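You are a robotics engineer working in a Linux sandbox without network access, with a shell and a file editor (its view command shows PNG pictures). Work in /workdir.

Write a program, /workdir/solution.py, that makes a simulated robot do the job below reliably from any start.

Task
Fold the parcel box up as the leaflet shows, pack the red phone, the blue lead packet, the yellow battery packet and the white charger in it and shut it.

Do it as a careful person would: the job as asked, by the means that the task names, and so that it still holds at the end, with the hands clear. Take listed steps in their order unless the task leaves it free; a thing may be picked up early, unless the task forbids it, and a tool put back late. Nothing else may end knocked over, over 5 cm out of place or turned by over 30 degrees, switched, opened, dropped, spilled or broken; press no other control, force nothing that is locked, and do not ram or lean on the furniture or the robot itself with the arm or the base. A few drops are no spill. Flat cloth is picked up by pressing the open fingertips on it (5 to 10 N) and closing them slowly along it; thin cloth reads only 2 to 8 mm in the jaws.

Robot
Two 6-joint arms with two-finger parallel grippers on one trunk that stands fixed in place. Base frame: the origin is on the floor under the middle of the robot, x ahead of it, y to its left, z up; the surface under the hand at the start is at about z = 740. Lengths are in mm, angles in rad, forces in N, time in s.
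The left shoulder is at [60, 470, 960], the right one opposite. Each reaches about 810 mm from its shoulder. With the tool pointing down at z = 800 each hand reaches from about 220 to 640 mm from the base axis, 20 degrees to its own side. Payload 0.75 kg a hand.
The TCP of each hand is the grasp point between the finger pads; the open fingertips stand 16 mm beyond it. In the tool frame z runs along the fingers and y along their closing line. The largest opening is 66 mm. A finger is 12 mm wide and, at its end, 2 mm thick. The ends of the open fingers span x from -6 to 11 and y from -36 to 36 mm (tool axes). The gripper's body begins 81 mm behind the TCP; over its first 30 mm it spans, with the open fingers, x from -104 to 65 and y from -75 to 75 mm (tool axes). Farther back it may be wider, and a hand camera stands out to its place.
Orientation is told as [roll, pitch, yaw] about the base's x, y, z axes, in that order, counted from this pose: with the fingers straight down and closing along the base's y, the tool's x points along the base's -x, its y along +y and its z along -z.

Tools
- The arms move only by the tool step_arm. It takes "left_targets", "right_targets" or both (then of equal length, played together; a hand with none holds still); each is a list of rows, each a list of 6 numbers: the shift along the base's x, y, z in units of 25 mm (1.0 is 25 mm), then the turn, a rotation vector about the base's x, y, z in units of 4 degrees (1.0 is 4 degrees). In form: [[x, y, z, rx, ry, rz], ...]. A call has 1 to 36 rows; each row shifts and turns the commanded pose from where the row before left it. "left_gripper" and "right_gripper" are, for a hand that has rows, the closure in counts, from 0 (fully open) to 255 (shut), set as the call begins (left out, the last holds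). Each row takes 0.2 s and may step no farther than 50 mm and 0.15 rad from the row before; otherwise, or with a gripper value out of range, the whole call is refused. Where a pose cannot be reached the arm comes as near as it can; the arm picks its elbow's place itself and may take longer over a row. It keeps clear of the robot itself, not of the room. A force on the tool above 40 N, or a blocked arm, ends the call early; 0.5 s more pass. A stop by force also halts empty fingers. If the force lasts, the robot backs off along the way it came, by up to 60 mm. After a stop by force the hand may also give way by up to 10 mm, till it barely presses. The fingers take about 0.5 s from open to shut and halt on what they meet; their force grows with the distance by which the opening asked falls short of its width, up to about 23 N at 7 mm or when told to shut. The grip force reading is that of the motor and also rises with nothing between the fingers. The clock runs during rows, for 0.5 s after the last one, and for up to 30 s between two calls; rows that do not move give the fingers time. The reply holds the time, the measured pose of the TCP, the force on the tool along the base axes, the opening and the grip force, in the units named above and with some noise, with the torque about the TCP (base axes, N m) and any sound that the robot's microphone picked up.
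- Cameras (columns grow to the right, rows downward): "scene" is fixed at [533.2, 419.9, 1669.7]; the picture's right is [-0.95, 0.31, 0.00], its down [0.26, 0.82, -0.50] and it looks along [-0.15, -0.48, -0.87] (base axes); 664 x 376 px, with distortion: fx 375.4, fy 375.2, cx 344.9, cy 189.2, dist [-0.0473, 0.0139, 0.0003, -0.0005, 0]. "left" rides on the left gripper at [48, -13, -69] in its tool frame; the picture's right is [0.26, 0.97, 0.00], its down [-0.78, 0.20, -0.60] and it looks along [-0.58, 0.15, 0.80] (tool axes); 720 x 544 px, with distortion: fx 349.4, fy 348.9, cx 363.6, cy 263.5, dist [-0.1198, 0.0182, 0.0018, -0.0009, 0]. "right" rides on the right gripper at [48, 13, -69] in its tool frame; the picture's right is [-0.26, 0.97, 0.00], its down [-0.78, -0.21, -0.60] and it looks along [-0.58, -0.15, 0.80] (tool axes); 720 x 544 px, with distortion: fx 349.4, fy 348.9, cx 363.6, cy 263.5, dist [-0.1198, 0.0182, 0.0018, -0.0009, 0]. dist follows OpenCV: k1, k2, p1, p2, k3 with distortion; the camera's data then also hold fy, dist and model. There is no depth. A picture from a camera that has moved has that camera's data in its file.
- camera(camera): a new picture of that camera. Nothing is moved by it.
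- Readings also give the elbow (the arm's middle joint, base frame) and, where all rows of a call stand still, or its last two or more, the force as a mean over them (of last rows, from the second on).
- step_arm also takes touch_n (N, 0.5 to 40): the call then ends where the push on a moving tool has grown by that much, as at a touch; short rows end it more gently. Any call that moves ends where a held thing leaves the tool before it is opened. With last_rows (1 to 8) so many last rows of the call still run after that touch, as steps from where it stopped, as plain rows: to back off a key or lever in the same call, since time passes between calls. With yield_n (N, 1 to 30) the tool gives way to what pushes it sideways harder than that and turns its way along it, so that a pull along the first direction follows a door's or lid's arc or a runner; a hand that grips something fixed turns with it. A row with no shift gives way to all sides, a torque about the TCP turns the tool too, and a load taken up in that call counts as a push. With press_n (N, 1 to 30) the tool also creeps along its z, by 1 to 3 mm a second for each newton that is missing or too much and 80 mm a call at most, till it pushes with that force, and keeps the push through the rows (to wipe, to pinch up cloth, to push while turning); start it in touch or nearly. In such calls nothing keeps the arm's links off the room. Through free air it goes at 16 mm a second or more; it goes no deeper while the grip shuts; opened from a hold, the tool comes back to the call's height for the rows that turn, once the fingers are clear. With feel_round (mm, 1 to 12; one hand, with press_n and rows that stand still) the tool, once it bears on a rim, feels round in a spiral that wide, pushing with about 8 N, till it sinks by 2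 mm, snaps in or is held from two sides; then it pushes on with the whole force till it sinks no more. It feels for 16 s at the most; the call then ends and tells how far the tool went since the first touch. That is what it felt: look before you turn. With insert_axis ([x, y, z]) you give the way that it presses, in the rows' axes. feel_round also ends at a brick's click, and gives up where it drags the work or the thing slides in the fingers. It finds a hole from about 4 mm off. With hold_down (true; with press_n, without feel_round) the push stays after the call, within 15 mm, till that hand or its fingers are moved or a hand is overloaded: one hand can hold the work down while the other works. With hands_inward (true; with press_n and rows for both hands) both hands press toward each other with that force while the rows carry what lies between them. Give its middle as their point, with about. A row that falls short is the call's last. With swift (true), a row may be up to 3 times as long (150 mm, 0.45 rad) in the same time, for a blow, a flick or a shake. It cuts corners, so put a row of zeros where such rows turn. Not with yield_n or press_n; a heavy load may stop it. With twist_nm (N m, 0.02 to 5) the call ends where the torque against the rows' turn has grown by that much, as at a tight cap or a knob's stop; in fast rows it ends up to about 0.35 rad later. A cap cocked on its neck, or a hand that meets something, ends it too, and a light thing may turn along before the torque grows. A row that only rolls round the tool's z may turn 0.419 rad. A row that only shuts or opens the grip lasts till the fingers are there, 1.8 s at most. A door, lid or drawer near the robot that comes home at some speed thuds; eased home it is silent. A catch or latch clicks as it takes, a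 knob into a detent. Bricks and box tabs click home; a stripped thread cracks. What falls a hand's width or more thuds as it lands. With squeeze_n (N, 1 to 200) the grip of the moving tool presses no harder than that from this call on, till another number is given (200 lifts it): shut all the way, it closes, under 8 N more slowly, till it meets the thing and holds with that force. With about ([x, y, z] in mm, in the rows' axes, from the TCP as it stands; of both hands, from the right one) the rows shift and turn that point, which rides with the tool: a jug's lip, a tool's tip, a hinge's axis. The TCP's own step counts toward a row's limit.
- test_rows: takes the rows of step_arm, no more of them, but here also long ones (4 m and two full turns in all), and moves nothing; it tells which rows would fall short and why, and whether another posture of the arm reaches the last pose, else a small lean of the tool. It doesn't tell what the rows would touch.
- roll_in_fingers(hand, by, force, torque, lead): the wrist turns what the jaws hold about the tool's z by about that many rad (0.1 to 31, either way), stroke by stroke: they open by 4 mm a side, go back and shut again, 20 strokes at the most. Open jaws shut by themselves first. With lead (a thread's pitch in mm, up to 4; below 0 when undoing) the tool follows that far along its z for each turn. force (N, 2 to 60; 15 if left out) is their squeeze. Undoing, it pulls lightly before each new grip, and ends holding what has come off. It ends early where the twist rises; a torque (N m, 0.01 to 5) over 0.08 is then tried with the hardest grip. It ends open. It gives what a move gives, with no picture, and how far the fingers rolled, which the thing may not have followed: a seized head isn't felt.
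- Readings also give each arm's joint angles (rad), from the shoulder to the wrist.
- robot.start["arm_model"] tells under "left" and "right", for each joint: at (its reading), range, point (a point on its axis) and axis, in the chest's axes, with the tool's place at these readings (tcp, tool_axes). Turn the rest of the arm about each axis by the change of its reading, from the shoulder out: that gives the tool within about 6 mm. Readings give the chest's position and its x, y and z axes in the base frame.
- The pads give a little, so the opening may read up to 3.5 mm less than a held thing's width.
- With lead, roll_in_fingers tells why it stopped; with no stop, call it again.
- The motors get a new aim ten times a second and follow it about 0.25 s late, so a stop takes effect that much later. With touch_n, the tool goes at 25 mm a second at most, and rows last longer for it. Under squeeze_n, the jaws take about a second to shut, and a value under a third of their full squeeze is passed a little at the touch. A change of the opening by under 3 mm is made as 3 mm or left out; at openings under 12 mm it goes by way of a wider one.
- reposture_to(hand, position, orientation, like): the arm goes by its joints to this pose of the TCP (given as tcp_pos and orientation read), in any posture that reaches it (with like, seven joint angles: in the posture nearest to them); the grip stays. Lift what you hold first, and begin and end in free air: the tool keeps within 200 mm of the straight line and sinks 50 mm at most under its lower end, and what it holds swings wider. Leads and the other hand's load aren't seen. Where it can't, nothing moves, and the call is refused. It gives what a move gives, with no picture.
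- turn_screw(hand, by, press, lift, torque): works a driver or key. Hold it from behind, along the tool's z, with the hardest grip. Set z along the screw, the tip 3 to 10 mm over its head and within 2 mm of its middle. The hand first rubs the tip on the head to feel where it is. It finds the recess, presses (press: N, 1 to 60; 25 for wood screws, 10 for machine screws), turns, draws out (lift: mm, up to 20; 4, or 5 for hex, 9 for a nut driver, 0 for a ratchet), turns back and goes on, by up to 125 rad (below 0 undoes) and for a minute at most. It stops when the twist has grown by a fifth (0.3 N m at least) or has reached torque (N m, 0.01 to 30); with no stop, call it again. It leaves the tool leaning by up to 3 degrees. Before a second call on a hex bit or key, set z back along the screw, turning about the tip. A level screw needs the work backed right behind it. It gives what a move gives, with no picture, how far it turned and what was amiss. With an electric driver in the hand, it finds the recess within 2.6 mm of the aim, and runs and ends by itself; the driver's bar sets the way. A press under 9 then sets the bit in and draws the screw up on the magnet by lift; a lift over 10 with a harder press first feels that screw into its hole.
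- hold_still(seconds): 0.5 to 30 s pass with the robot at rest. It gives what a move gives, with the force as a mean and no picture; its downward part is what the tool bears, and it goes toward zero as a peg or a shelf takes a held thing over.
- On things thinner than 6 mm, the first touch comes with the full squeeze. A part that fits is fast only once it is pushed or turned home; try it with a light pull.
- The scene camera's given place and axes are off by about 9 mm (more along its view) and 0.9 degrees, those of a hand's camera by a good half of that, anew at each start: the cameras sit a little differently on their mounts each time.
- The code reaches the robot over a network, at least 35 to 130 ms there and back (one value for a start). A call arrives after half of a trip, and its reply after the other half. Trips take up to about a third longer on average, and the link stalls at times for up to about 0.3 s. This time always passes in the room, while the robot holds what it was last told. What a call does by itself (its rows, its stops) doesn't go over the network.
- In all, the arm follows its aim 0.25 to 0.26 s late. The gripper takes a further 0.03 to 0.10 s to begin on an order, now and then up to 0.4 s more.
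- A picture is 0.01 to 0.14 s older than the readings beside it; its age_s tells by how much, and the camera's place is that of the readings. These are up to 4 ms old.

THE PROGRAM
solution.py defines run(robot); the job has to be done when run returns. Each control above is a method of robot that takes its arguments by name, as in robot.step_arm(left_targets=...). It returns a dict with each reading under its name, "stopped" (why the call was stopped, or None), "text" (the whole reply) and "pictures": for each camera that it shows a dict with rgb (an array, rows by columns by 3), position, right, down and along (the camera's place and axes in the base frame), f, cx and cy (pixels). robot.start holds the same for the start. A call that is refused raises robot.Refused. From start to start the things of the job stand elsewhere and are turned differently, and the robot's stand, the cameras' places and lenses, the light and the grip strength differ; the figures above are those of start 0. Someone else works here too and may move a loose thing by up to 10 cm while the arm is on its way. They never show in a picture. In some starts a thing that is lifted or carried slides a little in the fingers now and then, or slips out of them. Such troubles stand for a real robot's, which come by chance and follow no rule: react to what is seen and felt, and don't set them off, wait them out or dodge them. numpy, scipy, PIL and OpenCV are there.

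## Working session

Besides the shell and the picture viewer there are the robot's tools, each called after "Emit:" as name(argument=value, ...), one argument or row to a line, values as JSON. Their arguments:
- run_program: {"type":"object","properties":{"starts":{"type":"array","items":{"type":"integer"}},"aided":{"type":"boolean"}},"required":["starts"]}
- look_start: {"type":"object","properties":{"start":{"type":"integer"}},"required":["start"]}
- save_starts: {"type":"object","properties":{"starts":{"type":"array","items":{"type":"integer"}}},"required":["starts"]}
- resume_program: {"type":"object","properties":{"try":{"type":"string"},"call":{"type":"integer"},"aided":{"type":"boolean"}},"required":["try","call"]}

Start 0 reads:
time: 0.0
left_tcp_pos: [271.3, 103.8, 1065.2]
left_orientation: [0.011, 0.006, 0.0]
left_ft_force: [0.4, 0.4, -0.7]
left_wrist_torque: [-0.02, 0.02, 0.0]
left_gripper_width: 66.1
left_grasp_force: 0.1
left_joint angles: [1.047, 0.23, 0.0, 1.253, 0.0, 1.67, 1.045]
left_elbow: [122.8, 361.1, 1238.9]
right_tcp_pos: [318.0, -156.1, 1065.4]
right_orientation: [-0.009, 0.009, 0.002]
right_ft_force: [0.1, -0.4, 0.3]
right_wrist_torque: [0.0, -0.01, 0.01]
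right_gripper_width: 66.1
right_grasp_force: 0.2
right_joint angles: [0.883, 0.171, 0.0, 1.335, 0.002, 1.649, 0.88]
right_elbow: [130.0, -385.1, 1246.3]
chest position: [0.1, -0.0, 959.9]
chest axes: [[1.0, 0.0, 0.0], [0.0, 1.0, 0.0], [0.0, 0.0, 1.0]]
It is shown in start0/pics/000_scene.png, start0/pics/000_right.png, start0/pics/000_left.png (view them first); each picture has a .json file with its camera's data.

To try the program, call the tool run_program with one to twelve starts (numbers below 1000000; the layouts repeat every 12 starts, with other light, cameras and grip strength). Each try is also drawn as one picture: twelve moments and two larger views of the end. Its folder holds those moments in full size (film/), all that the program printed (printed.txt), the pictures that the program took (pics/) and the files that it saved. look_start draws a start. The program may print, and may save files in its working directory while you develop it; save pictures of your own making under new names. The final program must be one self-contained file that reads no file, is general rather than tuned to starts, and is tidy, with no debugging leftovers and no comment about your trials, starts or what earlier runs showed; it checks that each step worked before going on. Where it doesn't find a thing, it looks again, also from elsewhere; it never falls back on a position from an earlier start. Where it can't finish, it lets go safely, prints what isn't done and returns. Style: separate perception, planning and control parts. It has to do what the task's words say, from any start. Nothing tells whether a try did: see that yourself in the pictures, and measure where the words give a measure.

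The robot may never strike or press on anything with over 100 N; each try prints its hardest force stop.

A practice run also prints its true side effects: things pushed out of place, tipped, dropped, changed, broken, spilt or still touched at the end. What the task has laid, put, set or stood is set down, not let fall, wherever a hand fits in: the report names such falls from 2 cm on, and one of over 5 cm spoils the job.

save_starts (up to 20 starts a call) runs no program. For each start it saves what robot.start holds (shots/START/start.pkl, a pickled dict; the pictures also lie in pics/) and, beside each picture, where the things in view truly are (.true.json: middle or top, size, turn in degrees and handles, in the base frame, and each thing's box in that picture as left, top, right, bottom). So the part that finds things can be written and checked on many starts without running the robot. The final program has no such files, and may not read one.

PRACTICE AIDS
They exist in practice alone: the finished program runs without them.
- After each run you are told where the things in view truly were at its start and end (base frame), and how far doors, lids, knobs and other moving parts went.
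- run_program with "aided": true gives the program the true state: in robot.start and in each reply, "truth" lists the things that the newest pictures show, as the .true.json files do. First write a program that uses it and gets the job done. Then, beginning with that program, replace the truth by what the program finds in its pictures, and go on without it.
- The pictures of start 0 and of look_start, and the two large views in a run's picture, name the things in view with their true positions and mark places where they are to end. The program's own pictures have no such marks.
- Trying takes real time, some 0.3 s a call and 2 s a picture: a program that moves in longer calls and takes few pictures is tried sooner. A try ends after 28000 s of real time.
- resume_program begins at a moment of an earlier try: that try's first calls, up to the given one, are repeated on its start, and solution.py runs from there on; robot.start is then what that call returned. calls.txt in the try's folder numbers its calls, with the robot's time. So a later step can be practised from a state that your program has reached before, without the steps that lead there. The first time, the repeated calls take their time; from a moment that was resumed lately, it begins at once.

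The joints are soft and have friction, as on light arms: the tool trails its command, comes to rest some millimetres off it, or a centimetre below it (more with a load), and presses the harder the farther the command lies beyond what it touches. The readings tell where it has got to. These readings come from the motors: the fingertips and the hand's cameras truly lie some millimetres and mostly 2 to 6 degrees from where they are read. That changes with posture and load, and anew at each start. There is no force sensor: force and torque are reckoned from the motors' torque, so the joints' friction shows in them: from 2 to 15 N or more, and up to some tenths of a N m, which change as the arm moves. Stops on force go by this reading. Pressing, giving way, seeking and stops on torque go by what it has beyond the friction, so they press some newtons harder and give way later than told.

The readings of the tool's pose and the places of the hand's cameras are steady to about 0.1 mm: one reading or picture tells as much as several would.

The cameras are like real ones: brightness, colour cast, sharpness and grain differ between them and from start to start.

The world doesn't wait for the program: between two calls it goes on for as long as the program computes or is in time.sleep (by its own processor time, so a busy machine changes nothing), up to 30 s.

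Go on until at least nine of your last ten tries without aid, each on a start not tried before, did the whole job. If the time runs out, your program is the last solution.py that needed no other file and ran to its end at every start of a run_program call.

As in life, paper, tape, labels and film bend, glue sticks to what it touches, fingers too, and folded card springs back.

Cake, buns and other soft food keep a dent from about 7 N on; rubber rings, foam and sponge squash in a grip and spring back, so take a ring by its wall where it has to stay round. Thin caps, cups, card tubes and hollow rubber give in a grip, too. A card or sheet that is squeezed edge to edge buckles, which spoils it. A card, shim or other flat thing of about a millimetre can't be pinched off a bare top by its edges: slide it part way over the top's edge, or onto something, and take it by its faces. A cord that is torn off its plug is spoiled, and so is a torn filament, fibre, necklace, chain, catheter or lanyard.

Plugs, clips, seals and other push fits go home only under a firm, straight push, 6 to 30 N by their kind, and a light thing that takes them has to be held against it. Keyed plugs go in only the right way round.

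```bash
cd /workdir; ls -laR . | head -50; cat start0/pics/*.json; nproc; free -g; python3 -c "import sys; print(sys.version)"; pip list 2>/dev/null
```

```text
.:
total 16
drwxr-xr-x  4 agent agent 4096 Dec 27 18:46 .
drwxr-xr-x 22 root  root  4096 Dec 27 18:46 ..
drwxr-xr-x  2 agent agent 4096 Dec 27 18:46 pics
drwxr-xr-x  3 agent agent 4096 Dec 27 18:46 start0

./pics:
total 8
drwxr-xr-x 2 agent agent 4096 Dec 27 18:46 .
drwxr-xr-x 4 agent agent 4096 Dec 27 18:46 ..

./start0:
total 12
drwxr-xr-x 3 agent agent 4096 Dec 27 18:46 .
drwxr-xr-x 4 agent agent 4096 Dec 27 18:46 ..
drwxr-xr-x 2 agent agent 4096 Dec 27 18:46 pics

./start0/pics:
total 1560
drwxr-xr-x 2 agent agent   4096 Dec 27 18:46 .
drwxr-xr-x 3 agent agent   4096 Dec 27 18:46 ..
-rw-r--r-- 1 agent agent    272 Jan  1  1970 000_left.json
-rw-r--r-- 1 agent agent 538623 Jan  1  1970 000_left.png
-rw-r--r-- 1 agent agent    274 Jan  1  1970 000_right.json
-rw-r--r-- 1 agent agent 619290 Jan  1  1970 000_right.png
-rw-r--r-- 1 agent agent    275 Jan  1  1970 000_scene.json
-rw-r--r-- 1 agent agent 409654 Jan  1  1970 000_scene.png
{"position": [224.6, 90.8, 1135.0], "right": [-0.2552, 0.9668, 0.011], "down": [0.7803, 0.1993, 0.593], "along": [0.5711, 0.1598, -0.8052], "f": 349.4, "cx": 363.6, "cy": 263.5, "fy": 348.9, "dist": [-0.1198, 0.0182, 0.0018, -0.0009, 0], "model": "radial", "age_s": 0.117}{"position": [270.7, -143.1, 1135.2], "right": [0.2543, 0.9671, -0.012], "down": [0.7821, -0.1983, 0.5909], "along": [0.569, -0.1597, -0.8067], "f": 349.4, "cx": 363.6, "cy": 263.5, "fy": 348.9, "dist": [-0.1198, 0.0182, 0.0018, -0.0009, 0], "model": "radial", "age_s": 0.1}{"position": [533.2, 419.9, 1669.7], "right": [-0.9521, 0.3057, 0.0], "down": [0.2645, 0.8238, -0.5014], "along": [-0.1533, -0.4774, -0.8652], "f":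 375.4, "cx": 344.9, "cy": 189.2, "fy": 375.2, "dist": [-0.0473, 0.0139, 0.0003, -0.0005, 0], "model": "radial", "age_s": 0.106}2
               total        used        free      shared  buff/cache   available
Mem:               3           0           3           0           0           3
Swap:              0           0           0
3.13.15 (main, Aug  5 2026, 12:25:43) [GCC 15.3.0]
```

View /workdir/start0/pics/000_scene.png

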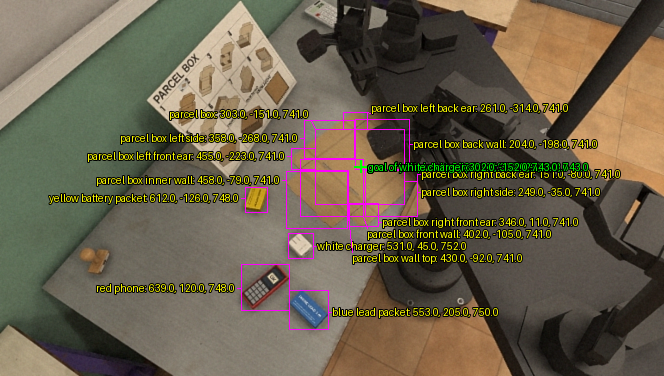

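View /workdir/start0/pics/000_right.png

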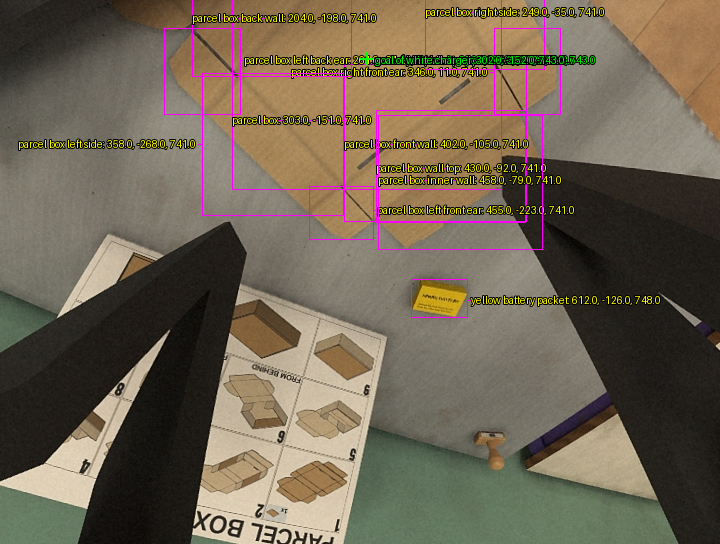

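View /workdir/start0/pics/000_left.png

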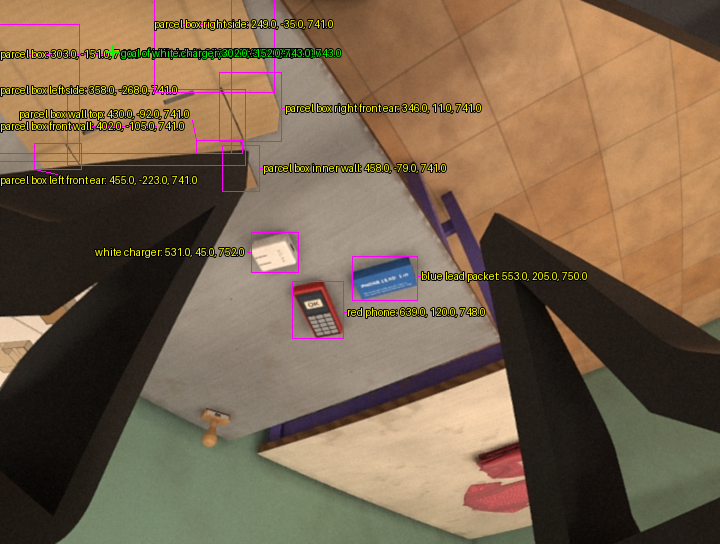

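Emit:
save_starts(
  starts=[0,1,2,3,4,5,6,7,8,9,10,11],
)

```text
shots/0: start.pkl, pics/000_scene.true.json, pics/000_right.true.json, pics/000_left.true.json
shots/1: start.pkl, pics/000_scene.true.json, pics/000_right.true.json, pics/000_left.true.json
shots/2: start.pkl, pics/000_scene.true.json, pics/000_right.true.json, pics/000_left.true.json
shots/3: start.pkl, pics/000_scene.true.json, pics/000_right.true.json, pics/000_left.true.json
shots/4: start.pkl, pics/000_scene.true.json, pics/000_right.true.json, pics/000_left.true.json
shots/5: start.pkl, pics/000_scene.true.json, pics/000_right.true.json, pics/000_left.true.json
shots/6: start.pkl, pics/000_scene.true.json, pics/000_right.true.json, pics/000_left.true.json
shots/7: start.pkl, pics/000_scene.true.json, pics/000_right.true.json, pics/000_left.true.json
shots/8: start.pkl, pics/000_scene.true.json, pics/000_right.true.json, pics/000_left.true.json
shots/9: start.pkl, pics/000_scene.true.json, pics/000_right.true.json, pics/000_left.true.json
shots/10: start.pkl, pics/000_scene.true.json, pics/000_right.true.json, pics/000_left.true.json
shots/11: start.pkl, pics/000_scene.true.json, pics/000_right.true.json, pics/000_left.true.json
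```

```bash
cd /workdir; ls -R shots/0; cat shots/0/pics/000_scene.true.json; python3 -c "
import pickle, numpy as np
d=pickle.load(open('shots/0/start.pkl','rb'))
for k,v in d.items():
    if k=='pictures':
        for c,p in v.items():
            print(c,{kk:(vv if kk!='rgb' else vv.shape) for kk,vv in p.items()})
    else: print(k,':',v)
"; python3 -c "import cv2, scipy, numpy, PIL; print(cv2.__version__, scipy.__version__, numpy.__version__, PIL.__version__)"; python3 -c "import matplotlib"; python3 -c "import mujoco"; which gcc g++
```

```text
shots/0:
pics
start.pkl

shots/0/pics:
000_left.json
000_left.png
000_left.true.json
000_right.json
000_right.png
000_right.true.json
000_scene.json
000_scene.png
000_scene.true.json
{"time_s": 0.0, "things": [{"name": "parcel box", "centre": [303.0, -151.0, 741.0], "size": [203.0, 163.0, 3.0], "yaw": 115.0, "tilt": 0, "foot_top_z": [740.0, 743.0], "box": [315, 129, 404, 204]}, {"name": "red phone", "centre": [639.0, 120.0, 748.0], "size": [49.0, 112.0, 17.0], "yaw": 115.0, "tilt": 0, "foot_top_z": [740.0, 757.0], "box": [241, 264, 289, 310]}, {"name": "parcel box inside", "top": [302.0, -152.0, 743.0], "size": [176.0, 126.0], "yaw": 115.0}, {"name": "blue lead packet", "centre": [553.0, 205.0, 750.0], "size": [42.0, 85.0, 20.0], "yaw": 30.0, "tilt": 0, "foot_top_z": [740.0, 760.0], "box": [289, 290, 328, 329]}, {"name": "yellow battery packet", "centre": [612.0, -126.0, 748.0], "size": [44.0, 66.0, 16.0], "yaw": -28.0, "tilt": 0, "foot_top_z": [740.0, 756.0], "box": [245, 187, 267, 212]}, {"name": "white charger", "centre": [531.0, 45.0, 752.0], "size": [40.0, 52.0, 24.0], "yaw": -153.0, "tilt": 0, "foot_top_z": [740.0, 764.0], "box": [288, 233, 313, 258]}, {"name": "parcel box front wall", "centre": [402.0, -105.0, 741.0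], "moves": "turns", "axis": [0.42, -0.91, 0.0], "pivot": [377.0, -117.0, 741.0], "now": -0.0, "shut_open": [90.0, 0.0], "box": [300, 159, 363, 216]}, {"name": "parcel box right front ear", "centre": [346.0, 11.0, 741.0], "handles": [[368.0, 17.0, 741.0]], "moves": "turns", "axis": [0.42, -0.91, 0.0], "pivot": [319.0, -1.0, 741.0], "now": -0.0, "shut_open": [90.0, 0.0], "box": [349, 203, 378, 226]}, {"name": "parcel box left side", "centre": [358.0, -268.0, 741.0], "moves": "turns", "axis": [-0.91, -0.42, 0.0], "pivot": [346.0, -243.0, 741.0], "now": 0.0, "shut_open": [90.0, 0.0], "box": [304, 120, 354, 158]}, {"name": "parcel box back wall", "centre": [204.0, -198.0, 741.0], "moves": "turns", "axis": [-0.42, 0.91, 0.0], "pivot": [229.0, -186.0, 741.0], "now": -0.0, "shut_open": [90.0, 0.0], "box": [355, 119, 409, 169]}, {"name": "parcel box wall top", "centre": [430.0, -92.0, 741.0], "moves": "turns", "axis": [0.42, -0.91, 0.0], "pivot": [427.0, -94.0, 741.0], "now": -0.0, "shut_open": [90.0, 0.0], "box": [300, 170, 348, 216]}, {"name": "parcel box right side", "centre": [249.0, -35.0, 741.0], "moves": "turns", "axis": [0.91, 0.42, 0.0], "pivot": [260.0, -60.0, 741.0], "now": 0.0, "shut_open": [90.0, 0.0], "box": [365, 170, 417, 216]}, {"name": "parcel box left front ear", "centre": [455.0, -223.0, 741.0], "handles": [[471.0, -203.0, 741.0]], "moves": "turns", "axis": [0.42, -0.91, 0.0], "pivot": [429.0, -236.0, 741.0], "now": -0.0, "shut_open": [90.0, 0.0], "box": [291, 148, 315, 169]}, {"name": "parcel box inner wall", "centre": [458.0, -79.0, 741.0], "handles": [[475.0, -71.0, 741.0]], "moves": "turns", "axis": [0.42, -0.91, 0.0], "pivot": [433.0, -91.0, 741.0], "now": -0.0, "shut_open": [90.0, 0.0], "box": [286, 171, 347, 228]}, {"name": "parcel box left back ear",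 "centre": [261.0, -314.0, 741.0], "handles": [[236.0, -314.0, 741.0]], "moves": "turns", "axis": [-0.42, 0.91, 0.0], "pivot": [288.0, -302.0, 741.0], "now": 0.0, "shut_open": [90.0, 0.0], "box": [343, 112, 367, 129]}, {"name": "parcel box right back ear", "centre": [151.0, -80.0, 741.0], "handles": [[133.0, -94.0, 741.0]], "moves": "turns", "axis": [-0.42, 0.91, 0.0], "pivot": [177.0, -67.0, 741.0], "now": 0.0, "shut_open": [90.0, 0.0], "box": [404, 166, 417, 181]}]}stopped : None
text : time: 0.0
left_tcp_pos: [271.3, 103.8, 1065.2]
left_orientation: [0.011, 0.006, 0.0]
left_ft_force: [0.4, 0.4, -0.7]
left_wrist_torque: [-0.02, 0.02, 0.0]
left_gripper_width: 66.1
left_grasp_force: 0.1
left_joint angles: [1.047, 0.23, 0.0, 1.253, 0.0, 1.67, 1.045]
left_elbow: [122.8, 361.1, 1238.9]
right_tcp_pos: [318.0, -156.1, 1065.4]
right_orientation: [-0.009, 0.009, 0.002]
right_ft_force: [0.1, -0.4, 0.3]
right_wrist_torque: [0.0, -0.01, 0.01]
right_gripper_width: 66.1
right_grasp_force: 0.2
right_joint angles: [0.883, 0.171, 0.0, 1.335, 0.002, 1.649, 0.88]
right_elbow: [130.0, -385.1, 1246.3]
chest position: [0.1, -0.0, 959.9]
chest axes: [[1.0, 0.0, 0.0], [0.0, 1.0, 0.0], [0.0, 0.0, 1.0]]
time : 0.0
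left_tcp_pos : [271.3, 103.8, 1065.2]
left_orientation : [0.011, 0.006, 0.0]
left_ft_force : [0.4, 0.4, -0.7]
left_wrist_torque : [-0.02, 0.02, 0.0]
left_gripper_width : 66.1
left_grasp_force : 0.1
left_joint angles : [1.047, 0.23, 0.0, 1.253, 0.0, 1.67, 1.045]
left_elbow : [122.8, 361.1, 1238.9]
right_tcp_pos : [318.0, -156.1, 1065.4]
right_orientation : [-0.009, 0.009, 0.002]
right_ft_force : [0.1, -0.4, 0.3]
right_wrist_torque : [0.0, -0.01, 0.01]
right_gripper_width : 66.1
right_grasp_force : 0.2
right_joint angles : [0.883, 0.171, 0.0, 1.335, 0.002, 1.649, 0.88]
right_elbow : [130.0, -385.1, 1246.3]
chest position : [0.1, -0.0, 959.9]
chest axes : [[1.0, 0.0, 0.0], [0.0, 1.0, 0.0], [0.0, 0.0, 1.0]]
scene {'position': array([ 533.2,  419.9, 1669.7]), 'right': array([-0.9521,  0.3057,  0.    ]), 'down': array([ 0.2645,  0.8238, -0.5014]), 'along': array([-0.1533, -0.4774, -0.8652]), 'f': 375.4, 'cx': 344.9, 'cy': 189.2, 'fy': 375.2, 'dist': array([-0.0473,  0.0139,  0.0003, -0.0005,  0.    ]), 'model': 'radial', 'age_s': 0.106, 'rgb': (376, 664, 3)}
right {'position': array([ 270.7, -143.1, 1135.2]), 'right': array([ 0.2543,  0.9671, -0.012 ]), 'down': array([ 0.7821, -0.1983,  0.5909]), 'along': array([ 0.569 , -0.1597, -0.8067]), 'f': 349.4, 'cx': 363.6, 'cy': 263.5, 'fy': 348.9, 'dist': array([-0.1198,  0.0182,  0.0018, -0.0009,  0.    ]), 'model': 'radial', 'age_s': 0.1, 'rgb': (544, 720, 3)}
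left {'position': array([ 224.6,   90.8, 1135. ]), 'right': array([-0.2552,  0.9668,  0.011 ]), 'down': array([0.7803, 0.1993, 0.593 ]), 'along': array([ 0.5711,  0.1598, -0.8052]), 'f': 349.4, 'cx': 363.6, 'cy': 263.5, 'fy': 348.9, 'dist': array([-0.1198,  0.0182,  0.0018, -0.0009,  0.    ]), 'model': 'radial', 'age_s': 0.117, 'rgb': (544, 720, 3)}
arm_model : {'left': {'at': [1.04737, 0.22986, 0.00017, 1.25332, 0.00017, 1.67045, 1.04598], 'range': [[-3.05433, 3.05433], [-1.81514, 1.22173], [0.0, 0.0], [0.03491, 3.10669], [-3.05433, 3.05433], [-1.8326, 2.19911], [-3.05433, 3.05433]], 'point': [[60.0, 470.0, -48.1], [60.0, 470.0, 0.0], [60.0, 470.0, 0.0], [123.1, 360.6, 278.5], [222.7, 188.0, 296.1], [272.5, 101.7, 304.8], [271.9, 102.8, 200.1]], 'axis': [[0.0, 0.0, -1.0], [0.8661, 0.4998, 0.0], [0.0, 0.0, 0.0], [0.8661, 0.4998, 0.0], [-0.4979, 0.8628, -0.0876], [0.8662, 0.4998, -0.0001], [0.0061, -0.0104, 0.9999]], 'slides': [False, False, False, False, False, False, False], 'tcp': [271.4, 103.8, 105.1], 'tool_axes': [[-1.0, 0.0007, 0.0053], [0.0008, 0.9999, 0.0104], [-0.0053, 0.0104, -0.9999]]}, 'right': {'at': [0.88261, 0.17052, 0.0, 1.335, 0.00105, 1.64899, 0.88], 'range': [[-3.05433, 3.05433], [-1.81514, 1.22173], [0.0, 0.0], [0.03491, 3.10669], [-3.05433, 3.05433], [-1.8326, 2.19911], [-3.05433, 3.05433]], 'point': [[60.0, -470.0, -48.0], [60.0, -470.0, 0.0], [60.0, -470.0, 0.0], [129.6, -385.4, 285.5], [256.4, -231.2, 298.6], [319.7, -154.1, 305.2], [318.8, -155.1, 200.4]], 'axis': [[0.0, 0.0, 1.0], [-0.7724, 0.6352, 0.0], [0.0, 0.0, 0.0], [-0.7724, 0.6352, 0.0], [0.6338, 0.7707, 0.0654], [-0.7724, 0.6351, 0.0011], [-0.009, -0.0093, -0.9999]], 'slides': [False, False, False, False, False, False, False], 'tcp': [318.0, -156.0, 105.4], 'tool_axes': [[-1.0, -0.0018,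 0.0082], [-0.0018, 1.0, -0.0092], [-0.0082, -0.0093, -0.9999]]}}
4.12.0 1.16.1 2.3.5 12.3.0Traceback (most recent call last):
  File "<string>", line 1, in <module>
    import matplotlib
ModuleNotFoundError: No module named 'matplotlib'
which: no gcc in (/usr/local/sbin:/usr/local/bin:/usr/sbin:/usr/bin:/sbin:/bin)
which: no g++ in (/usr/local/sbin:/usr/local/bin:/usr/sbin:/usr/bin:/sbin:/bin)
```

```bash
cd /workdir; mkdir -p w; python3 -c "
import pickle, numpy as np, cv2
ims=[]
for s in range(12):
    d=pickle.load(open(f'shots/{s}/start.pkl','rb'))
    im=d['pictures']['scene']['rgb'][:,:,::-1].copy()
    cv2.putText(im,str(s),(10,30),0,1,(0,0,255),2)
    ims.append(im)
cv2.imwrite('w/a.png',np.vstack([np.hstack(ims[i*2:i*2+2]) for i in range(3)]))
cv2.imwrite('w/b.png',np.vstack([np.hstack(ims[6+i*2:6+i*2+2]) for i in range(3)]))
import json
for s in range(12):
    t=json.load(open(f'shots/{s}/pics/000_scene.true.json'))
    d=pickle.load(open(f'shots/{s}/start.pkl','rb'))
    print(s, d['left_tcp_pos'], d['right_tcp_pos'], d['pictures']['scene']['position'], d['chest position'], d['arm_model']['left']['point'][1], d['arm_model']['right']['point'][1])
    for x in t['things']:
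        if 'size' in x: print('   ',x['name'],x.get('centre',x.get('top')),x['size'],x['yaw'])
"
```

```text
0 [271.3, 103.8, 1065.2] [318.0, -156.1, 1065.4] [ 533.2  419.9 1669.7] [0.1, -0.0, 959.9] [60.0, 470.0, 0.0] [60.0, -470.0, 0.0]
    parcel box [303.0, -151.0, 741.0] [203.0, 163.0, 3.0] 115.0
    red phone [639.0, 120.0, 748.0] [49.0, 112.0, 17.0] 115.0
    parcel box inside [302.0, -152.0, 743.0] [176.0, 126.0] 115.0
    blue lead packet [553.0, 205.0, 750.0] [42.0, 85.0, 20.0] 30.0
    yellow battery packet [612.0, -126.0, 748.0] [44.0, 66.0, 16.0] -28.0
    white charger [531.0, 45.0, 752.0] [40.0, 52.0, 24.0] -153.0
1 [354.9, 265.5, 1059.3] [350.2, -54.0, 1014.9] [-133.7 -948.2 2127.2] [-0.0, 0.1, 960.0] [60.0, 470.0, 0.0] [60.0, -470.0, 0.0]
    parcel box [444.0, -53.0, 741.0] [203.0, 163.0, 3.0] -171.0
    red phone [352.0, 239.0, 748.0] [49.0, 112.0, 17.0] -94.0
    parcel box inside [444.0, -55.0, 743.0] [176.0, 126.0] -171.0
    blue lead packet [389.0, 374.0, 750.0] [42.0, 85.0, 20.0] 129.0
    yellow battery packet [508.0, 243.0, 748.0] [44.0, 66.0, 16.0] 152.0
    white charger [536.0, 360.0, 752.0] [40.0, 52.0, 24.0] 126.0
2 [412.4, 377.1, 1054.3] [288.9, 10.3, 943.8] [ -181.2 -1107.3  2023.6] [-0.2, -0.1, 959.8] [60.0, 470.0, 0.0] [60.0, -470.0, 0.0]
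    parcel box [350.0, -34.0, 741.0] [203.0, 163.0, 3.0] 162.0
    red phone [313.0, 240.0, 748.0] [49.0, 112.0, 17.0] -107.0
    parcel box inside [350.0, -36.0, 743.0] [176.0, 126.0] 162.0
    blue lead packet [403.0, 370.0, 750.0] [42.0, 85.0, 20.0] -160.0
    yellow battery packet [568.0, 298.0, 748.0] [44.0, 66.0, 16.0] 94.0
    white charger [436.0, 222.0, 752.0] [40.0, 52.0, 24.0] -42.0
3 [346.5, 234.7, 1054.6] [283.6, -57.6, 945.6] [ 205.5 -655.6 1549.1] [0.1, 0.2, 960.0] [60.0, 470.0, 0.0] [60.0, -470.0, 0.0]
    parcel box [401.0, -126.0, 741.0] [203.0, 163.0, 3.0] -155.0
    red phone [287.0, 128.0, 748.0] [49.0, 112.0, 17.0] -112.0
    parcel box inside [402.0, -128.0, 743.0] [176.0, 126.0] -155.0
    blue lead packet [357.0, 233.0, 750.0] [42.0, 85.0, 20.0] -67.0
    yellow battery packet [460.0, 168.0, 748.0] [44.0, 66.0, 16.0] -28.0
    white charger [515.0, 287.0, 752.0] [40.0, 52.0, 24.0] -12.0
4 [336.4, 344.3, 1042.7] [287.7, -36.8, 1045.4] [  133.7 -1028.1  1599.4] [0.1, -0.1, 960.0] [60.0, 470.0, 0.0] [60.0, -470.0, 0.0]
    parcel box [411.0, -31.0, 741.0] [203.0, 163.0, 3.0] 153.0
    red phone [316.0, 262.0, 748.0] [49.0, 112.0, 17.0] -175.0
    parcel box inside [410.0, -33.0, 743.0] [176.0, 126.0] 153.0
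    blue lead packet [455.0, 350.0, 750.0] [42.0, 85.0, 20.0] -151.0
    yellow battery packet [593.0, 163.0, 748.0] [44.0, 66.0, 16.0] -94.0
    white charger [544.0, 335.0, 752.0] [40.0, 52.0, 24.0] 88.0
5 [391.3, 301.9, 1075.9] [279.7, -75.4, 945.9] [-151.4  474.4 1497. ] [0.0, -0.1, 960.1] [60.0, 470.0, 0.0] [60.0, -470.0, 0.0]
    parcel box [348.0, -112.0, 741.0] [203.0, 163.0, 3.0] -169.0
    red phone [316.0, 163.0, 748.0] [49.0, 112.0, 17.0] -101.0
    parcel box inside [348.0, -114.0, 743.0] [176.0, 126.0] -169.0
    blue lead packet [278.0, 288.0, 750.0] [42.0, 85.0, 20.0] 45.0
    yellow battery packet [455.0, 115.0, 748.0] [44.0, 66.0, 16.0] 37.0
    white charger [397.0, 389.0, 752.0] [40.0, 52.0, 24.0] -83.0
6 [364.0, 206.3, 1021.7] [284.2, -54.8, 945.6] [ 277.9 -685.4 1597.8] [-0.2, 0.1, 960.0] [60.0, 470.0, 0.0] [60.0, -470.0, 0.0]
    parcel box [346.0, -171.0, 741.0] [203.0, 163.0, 3.0] -177.0
    red phone [323.0, 135.0, 748.0] [49.0, 112.0, 17.0] -68.0
    parcel box inside [346.0, -172.0, 743.0] [176.0, 126.0] -177.0
    blue lead packet [306.0, 265.0, 750.0] [42.0, 85.0, 20.0] 157.0
    yellow battery packet [513.0, 137.0, 748.0] [44.0, 66.0, 16.0] -102.0
    white charger [434.0, 358.0, 752.0] [40.0, 52.0, 24.0] -176.0
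7 [330.8, 348.0, 1036.6] [288.6, 10.6, 943.8] [ -626.2 -1562.5  2031.7] [0.1, -0.1, 959.9] [60.0, 470.0, 0.0] [60.0, -470.0, 0.0]
    parcel box [374.0, -13.0, 741.0] [203.0, 163.0, 3.0] -173.0
    red phone [289.0, 369.0, 748.0] [49.0, 112.0, 17.0] -99.0
    parcel box inside [375.0, -14.0, 743.0] [176.0, 126.0] -173.0
    blue lead packet [414.0, 263.0, 750.0] [42.0, 85.0, 20.0] 144.0
    yellow battery packet [570.0, 366.0, 748.0] [44.0, 66.0, 16.0] 21.0
    white charger [302.0, 276.0, 752.0] [40.0, 52.0, 24.0] 53.0
8 [354.3, 222.6, 982.1] [283.9, -56.7, 945.8] [ 113.9 -785.9 1452. ] [0.1, 0.1, 960.0] [60.0, 470.0, 0.0] [60.0, -470.0, 0.0]
    parcel box [379.0, -165.0, 741.0] [203.0, 163.0, 3.0] 166.0
    red phone [420.0, 102.0, 748.0] [49.0, 112.0, 17.0] -102.0
    parcel box inside [379.0, -167.0, 743.0] [176.0, 126.0] 166.0
    blue lead packet [426.0, 278.0, 750.0] [42.0, 85.0, 20.0] 21.0
    yellow battery packet [565.0, 122.0, 748.0] [44.0, 66.0, 16.0] -43.0
    white charger [275.0, 238.0, 752.0] [40.0, 52.0, 24.0] -142.0
9 [400.5, 344.9, 1054.3] [290.0, -8.6, 1046.0] [ 152.5 -533.5 1587.3] [0.1, -0.1, 960.0] [60.0, 470.0, 0.0] [60.0, -470.0, 0.0]
    parcel box [432.0, -58.0, 741.0] [203.0, 163.0, 3.0] 178.0
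    red phone [352.0, 243.0, 748.0] [49.0, 112.0, 17.0] -120.0
    parcel box inside [432.0, -60.0, 743.0] [176.0, 126.0] 178.0
    blue lead packet [475.0, 364.0, 750.0] [42.0, 85.0, 20.0] 57.0
    yellow battery packet [589.0, 261.0, 748.0] [44.0, 66.0, 16.0] 152.0
    white charger [463.0, 276.0, 752.0] [40.0, 52.0, 24.0] 46.0
10 [364.3, 205.5, 1037.1] [346.6, -70.1, 1001.0] [  -15.7 -1104.6  1560.6] [0.1, 0.1, 959.9] [60.0, 470.0, 0.0] [60.0, -470.0, 0.0]
    parcel box [449.0, -155.0, 741.0] [203.0, 163.0, 3.0] -150.0
    red phone [376.0, 125.0, 748.0] [49.0, 112.0, 17.0] -96.0
    parcel box inside [450.0, -157.0, 743.0] [176.0, 126.0] -150.0
    blue lead packet [428.0, 242.0, 750.0] [42.0, 85.0, 20.0] -59.0
    yellow battery packet [541.0, 215.0, 748.0] [44.0, 66.0, 16.0] 153.0
    white charger [325.0, 251.0, 752.0] [40.0, 52.0, 24.0] -58.0
11 [337.9, 247.0, 1062.8] [282.6, -62.1, 1007.3] [ 139.5 -777.6 1369.8] [0.1, 0.1, 959.8] [60.0, 470.0, 0.0] [60.0, -470.0, 0.0]
    parcel box [431.0, -116.0, 741.0] [203.0, 163.0, 3.0] 178.0
    red phone [404.0, 221.0, 748.0] [49.0, 112.0, 17.0] 88.0
    parcel box inside [430.0, -118.0, 743.0] [176.0, 126.0] 178.0
    blue lead packet [607.0, 268.0, 750.0] [42.0, 85.0, 20.0] 153.0
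    yellow battery packet [577.0, 161.0, 748.0] [44.0, 66.0, 16.0] 170.0
    white charger [546.0, 387.0, 752.0] [40.0, 52.0, 24.0] -101.0
```

View /workdir/w/a.png

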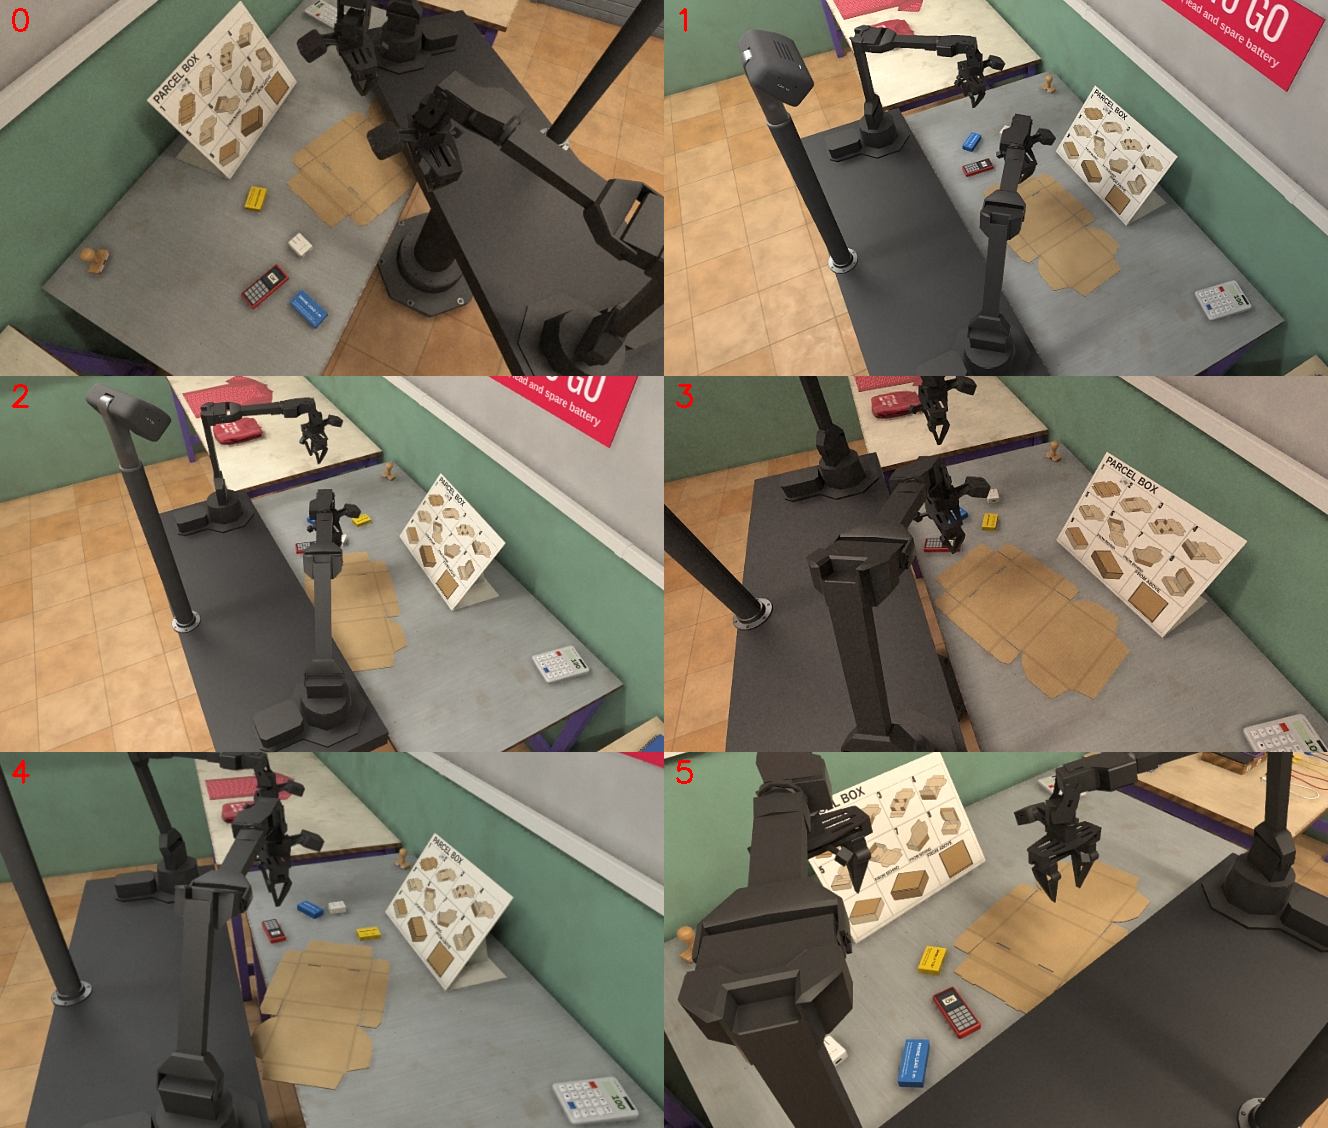

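View /workdir/w/b.png

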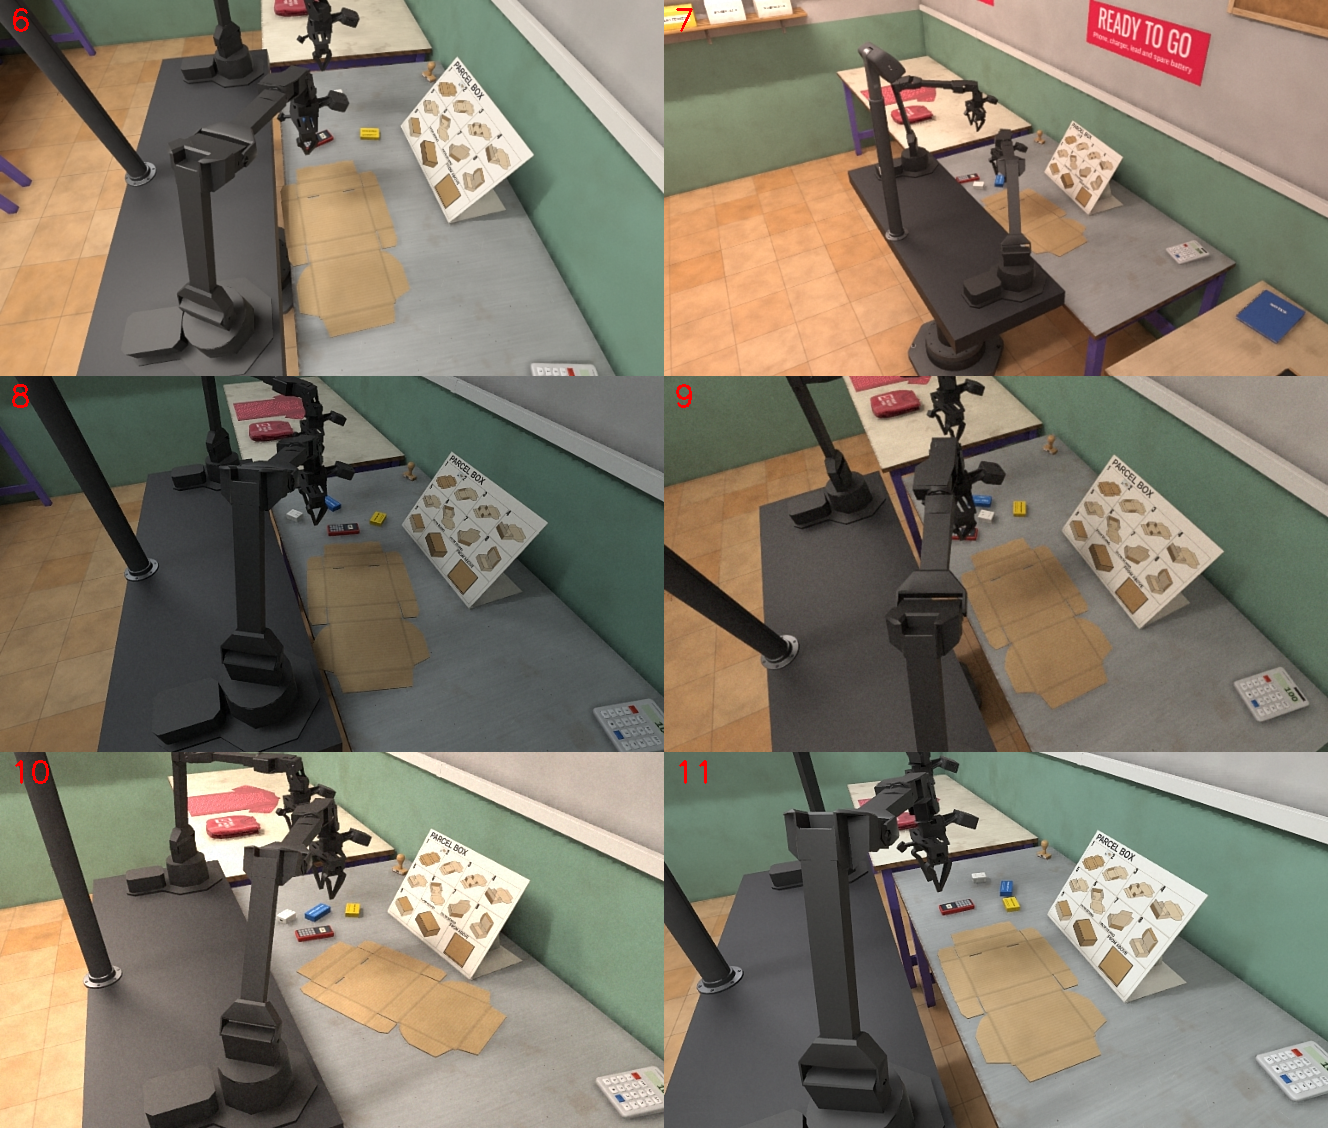

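```bash
cd /workdir; python3 -c "
import json, numpy as np
for s in (11,9,3):
  t=json.load(open(f'shots/{s}/pics/000_scene.true.json'))
  b=[x for x in t['things'] if x['name']=='parcel box'][0]
  c=np.array(b['centre']); a=np.radians(b['yaw']); R=np.array([[np.cos(a),-np.sin(a),0],[np.sin(a),np.cos(a),0],[0,0,1]])
  print(s,b)
  for x in t['things']:
    if 'pivot' in x:
        print('  ',x['name'].ljust(30),'c',np.round(R.T@(np.array(x['centre'])-c))[:2],'piv',np.round(R.T@(np.array(x['pivot'])-c))[:2],'ax',np.round(R.T@x['axis'],1)[:2],x['shut_open'],[np.round(R.T@(np.array(h)-c))[:2] for h in x.get('handles',[])])
    else: print('  ',x)
"
```

```text
11 {'name': 'parcel box', 'centre': [431.0, -116.0, 741.0], 'size': [203.0, 163.0, 3.0], 'yaw': 178.0, 'tilt': 0, 'foot_top_z': [740.0, 743.0], 'box': [296, 188, 389, 244]}
   {'name': 'parcel box', 'centre': [431.0, -116.0, 741.0], 'size': [203.0, 163.0, 3.0], 'yaw': 178.0, 'tilt': 0, 'foot_top_z': [740.0, 743.0], 'box': [296, 188, 389, 244]}
   {'name': 'red phone', 'centre': [404.0, 221.0, 748.0], 'size': [49.0, 112.0, 17.0], 'yaw': 88.0, 'tilt': 0, 'foot_top_z': [740.0, 757.0], 'box': [275, 147, 310, 163]}
   {'name': 'parcel box inside', 'top': [430.0, -118.0, 743.0], 'size': [176.0, 126.0], 'yaw': 178.0}
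   {'name': 'blue lead packet', 'centre': [607.0, 268.0, 750.0], 'size': [42.0, 85.0, 20.0], 'yaw': 153.0, 'tilt': 0, 'foot_top_z': [740.0, 760.0], 'box': [336, 129, 348, 145]}
   {'name': 'yellow battery packet', 'centre': [577.0, 161.0, 748.0], 'size': [44.0, 66.0, 16.0], 'yaw': 170.0, 'tilt': 0, 'foot_top_z': [740.0, 756.0], 'box': [339, 145, 356, 160]}
   {'name': 'white charger', 'centre': [546.0, 387.0, 752.0], 'size': [40.0, 52.0, 24.0], 'yaw': -101.0, 'tilt': 0, 'foot_top_z': [740.0, 764.0], 'box': [308, 120, 322, 131]}
   parcel box right side          c [130.  -0.] piv [102.  -0.] ax [-0. -1.] [90.0, 0.0] []
   parcel box right front ear     c [ 130. -108.] piv [130. -79.] ax [-1.  0.] [90.0, 0.0] [array([ 125., -131.])]
   parcel box right back ear      c [129. 108.] piv [130.  78.] ax [ 1. -0.] [90.0, 0.0] [array([126., 130.])]
   parcel box front wall          c [   1. -109.] piv [  1. -82.] ax [-1.  0.] [90.0, 0.0] []
   parcel box wall top            c [  -0. -140.] piv [   1. -137.] ax [-1.  0.] [90.0, 0.0] []
   parcel box inner wall          c [  -0. -170.] piv [  -0. -143.] ax [-1.  0.] [90.0, 0.0] [array([   1., -190.])]
   parcel box back wall           c [  0. 109.] piv [ 0. 81.] ax [ 1. -0.] [90.0, 0.0] []
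   parcel box right lid wing      c [119. 216.] piv [ 98. 214.] ax [-0. -1.] [90.0, 0.0] [array([137., 230.])]
   parcel box left side           c [-129.    0.] piv [-101.    0.] ax [0. 1.] [90.0, 0.0] []
   parcel box left front ear      c [-128. -108.] piv [-129.  -79.] ax [-1.  0.] [90.0, 0.0] [array([-118., -130.])]
9 {'name': 'parcel box', 'centre': [432.0, -58.0, 741.0], 'size': [203.0, 163.0, 3.0], 'yaw': 178.0, 'tilt': 0, 'foot_top_z': [740.0, 743.0], 'box': [317, 185, 401, 251]}
   {'name': 'parcel box', 'centre': [432.0, -58.0, 741.0], 'size': [203.0, 163.0, 3.0], 'yaw': 178.0, 'tilt': 0, 'foot_top_z': [740.0, 743.0], 'box': [317, 185, 401, 251]}
   {'name': 'red phone', 'centre': [352.0, 243.0, 748.0], 'size': [49.0, 112.0, 17.0], 'yaw': -120.0, 'tilt': 0, 'foot_top_z': [740.0, 757.0], 'box': [288, 151, 314, 165]}
   {'name': 'parcel box inside', 'top': [432.0, -60.0, 743.0], 'size': [176.0, 126.0], 'yaw': 178.0}
   {'name': 'blue lead packet', 'centre': [475.0, 364.0, 750.0], 'size': [42.0, 85.0, 20.0], 'yaw': 57.0, 'tilt': 0, 'foot_top_z': [740.0, 760.0], 'box': [303, 118, 328, 131]}
   {'name': 'yellow battery packet', 'centre': [589.0, 261.0, 748.0], 'size': [44.0, 66.0, 16.0], 'yaw': 152.0, 'tilt': 0, 'foot_top_z': [740.0, 756.0], 'box': [349, 125, 361, 141]}
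   {'name': 'white charger', 'centre': [463.0, 276.0, 752.0], 'size': [40.0, 52.0, 24.0], 'yaw': 46.0, 'tilt': 0, 'foot_top_z': [740.0, 764.0], 'box': [314, 134, 331, 148]}
   parcel box right side          c [129.  -0.] piv [102.  -0.] ax [-0. -1.] [90.0, 0.0] []
   parcel box right front ear     c [ 129. -109.] piv [130. -79.] ax [-1.  0.] [90.0, 0.0] [array([ 125., -131.])]
   parcel box right back ear      c [130. 107.] piv [130.  78.] ax [ 1. -0.] [90.0, 0.0] [array([126., 129.])]
   parcel box front wall          c [  -0. -109.] piv [ -0. -82.] ax [-1.  0.] [90.0, 0.0] []
   parcel box wall top            c [  -0. -140.] piv [  -0. -137.] ax [-1.  0.] [90.0, 0.0] []
   parcel box inner wall          c [  -0. -170.] piv [  -0. -143.] ax [-1.  0.] [90.0, 0.0] [array([  -0., -190.])]
   parcel box back wall           c [  1. 109.] piv [ 1. 82.] ax [ 1. -0.] [90.0, 0.0] []
   parcel box right lid wing      c [120. 216.] piv [ 99. 213.] ax [-0. -1.] [90.0, 0.0] [array([137., 229.])]
   parcel box left side           c [-129.    0.] piv [-101.    0.] ax [0. 1.] [90.0, 0.0] []
   parcel box left front ear      c [-129. -107.] piv [-129.  -78.] ax [-1.  0.] [90.0, 0.0] [array([-119., -129.])]
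3 {'name': 'parcel box', 'centre': [401.0, -126.0, 741.0], 'size': [203.0, 163.0, 3.0], 'yaw': -155.0, 'tilt': 0, 'foot_top_z': [740.0, 743.0], 'box': [296, 185, 389, 263]}
   {'name': 'parcel box', 'centre': [401.0, -126.0, 741.0], 'size': [203.0, 163.0, 3.0], 'yaw': -155.0, 'tilt': 0, 'foot_top_z': [740.0, 743.0], 'box': [296, 185, 389, 263]}
   {'name': 'red phone', 'centre': [287.0, 128.0, 748.0], 'size': [49.0, 112.0, 17.0], 'yaw': -112.0, 'tilt': 0, 'foot_top_z': [740.0, 757.0], 'box': [259, 162, 296, 176]}
   {'name': 'parcel box inside', 'top': [402.0, -128.0, 743.0], 'size': [176.0, 126.0], 'yaw': -155.0}
   {'name': 'blue lead packet', 'centre': [357.0, 233.0, 750.0], 'size': [42.0, 85.0, 20.0], 'yaw': -67.0, 'tilt': 0, 'foot_top_z': [740.0, 760.0], 'box': [284, 130, 304, 148]}
   {'name': 'yellow battery packet', 'centre': [460.0, 168.0, 748.0], 'size': [44.0, 66.0, 16.0], 'yaw': -28.0, 'tilt': 0, 'foot_top_z': [740.0, 756.0], 'box': [318, 137, 334, 155]}
   {'name': 'white charger', 'centre': [515.0, 287.0, 752.0], 'size': [40.0, 52.0, 24.0], 'yaw': -12.0, 'tilt': 0, 'foot_top_z': [740.0, 764.0], 'box': [323, 113, 335, 128]}
   parcel box right front ear     c [ 129. -107.] piv [131. -77.] ax [-1. -0.] [90.0, 0.0] [array([ 125., -130.])]
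   parcel box front wall          c [   1. -110.] piv [  0. -82.] ax [-1. -0.] [90.0, 0.0] []
   parcel box wall top            c [   1. -140.] piv [   0. -137.] ax [-1. -0.] [90.0, 0.0] []
   parcel box inner wall          c [   1. -170.] piv [   0. -144.] ax [-1. -0.] [90.0, 0.0] [array([   1., -190.])]
   parcel box right side          c [129.   0.] piv [102.   0.] ax [ 0. -1.] [90.0, 0.0] []
   parcel box left front ear      c [-129. -108.] piv [-129.  -79.] ax [-1. -0.] [90.0, 0.0] [array([-117., -131.])]
   parcel box right back ear      c [129. 108.] piv [129.  79.] ax [1. 0.] [90.0, 0.0] [array([124., 131.])]
   parcel box left side           c [-129.   -0.] piv [-102.   -0.] ax [-0.  1.] [90.0, 0.0] []
   parcel box back wall           c [ -1. 110.] piv [-0. 82.] ax [1. 0.] [90.0, 0.0] []
   parcel box left back ear       c [-130.  107.] piv [-130.   78.] ax [1. 0.] [90.0, 0.0] [array([-118.,  130.])]
```

Emit:
look_start(
  start=11,
)

```text
time: 0.0
left_tcp_pos: [337.9, 247.0, 1062.8]
left_orientation: [0.007, 0.009, 0.0]
left_ft_force: [0.1, -0.5, 0.8]
left_wrist_torque: [0.0, 0.03, -0.01]
left_gripper_width: 66.0
left_grasp_force: 0.1
left_joint angles: [0.675, -0.003, 0.0, 1.567, 0.0, 1.59, 0.675]
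left_elbow: [105.8, 432.8, 1260.1]
right_tcp_pos: [282.6, -62.1, 1007.3]
right_orientation: [-0.012, 0.007, 0.002]
right_ft_force: [0.5, 0.1, 0.8]
right_wrist_torque: [-0.01, 0.01, 0.02]
right_gripper_width: 66.0
right_grasp_force: 0.0
right_joint angles: [1.07, 0.386, 0.0, 1.215, 0.002, 1.557, 1.068]
right_elbow: [141.0, -323.2, 1216.0]
chest position: [0.1, 0.1, 959.8]
chest axes: [[1.0, 0.0, 0.0], [0.0, 1.0, 0.0], [0.0, 0.0, 1.0]]
pictures: runs/002_start11/pics/000_scene.png, runs/002_start11/pics/000_right.png, runs/002_start11/pics/000_left.png
```

```bash
cd /workdir; cat > solution.py <<'EOF'
import numpy as np, pickle
from scipy.spatial.transform import Rotation as Rot
R0=np.diag([-1.,1,-1])
def pose(r,h):
    return np.array(r[h+'_tcp_pos']), Rot.from_euler('xyz',r[h+'_orientation']).as_matrix()@R0
def run(robot):
    r=robot.start
    print([a for a in dir(robot) if not a.startswith('_')])
    def go(h,p,R,**k):
        nonlocal r
        p0,Ra=pose(r,h)
        d=np.array(p)-p0; w=Rot.from_matrix(R@Ra.T).as_rotvec()
        n=int(max(np.linalg.norm(d)/30,np.linalg.norm(w)/0.1))+1
        rows=[list(d/25/n)+list(np.degrees(w)/4/n)]*n
        r=robot.step_arm(**{h+'_targets':rows},**k)
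        print(r['text']); print(r.keys(), r['pictures'].keys())
        p1,R1=pose(r,h); print('err',p1-p,np.degrees(Rot.from_matrix(R1@R.T).as_rotvec()))
    Ry=lambda a:Rot.from_euler('y',a,degrees=True).as_matrix()
    Rz=lambda a:Rot.from_euler('z',a,degrees=True).as_matrix()
    go('right',[480,-60,960],Rz(10)@Ry(-25)@R0)
    robot.camera(camera='right')
    go('right',[560,-60,900],Rz(10)@Ry(-25)@R0)
    robot.camera(camera='right')
    go('right',[560,-120,900],Rz(10)@Ry(-25)@R0)
    robot.camera(camera='right')
    go('right',[560,0,900],Rz(10)@Ry(-25)@R0)
    robot.camera(camera='right')
    go('right',[430,-200,1000],Ry(25)@R0)
    c=robot.camera(camera='right'); print(c.keys(), c['text'])
    for i in range(3):
        r=robot.step_arm(right_targets=[[0]*6]); print(r['right_tcp_pos'])
    print(robot.test_rows(right_targets=[[20,0,0,0,0,0]]))
    robot.camera(camera='scene')
EOF
```

```text
(no output)
```

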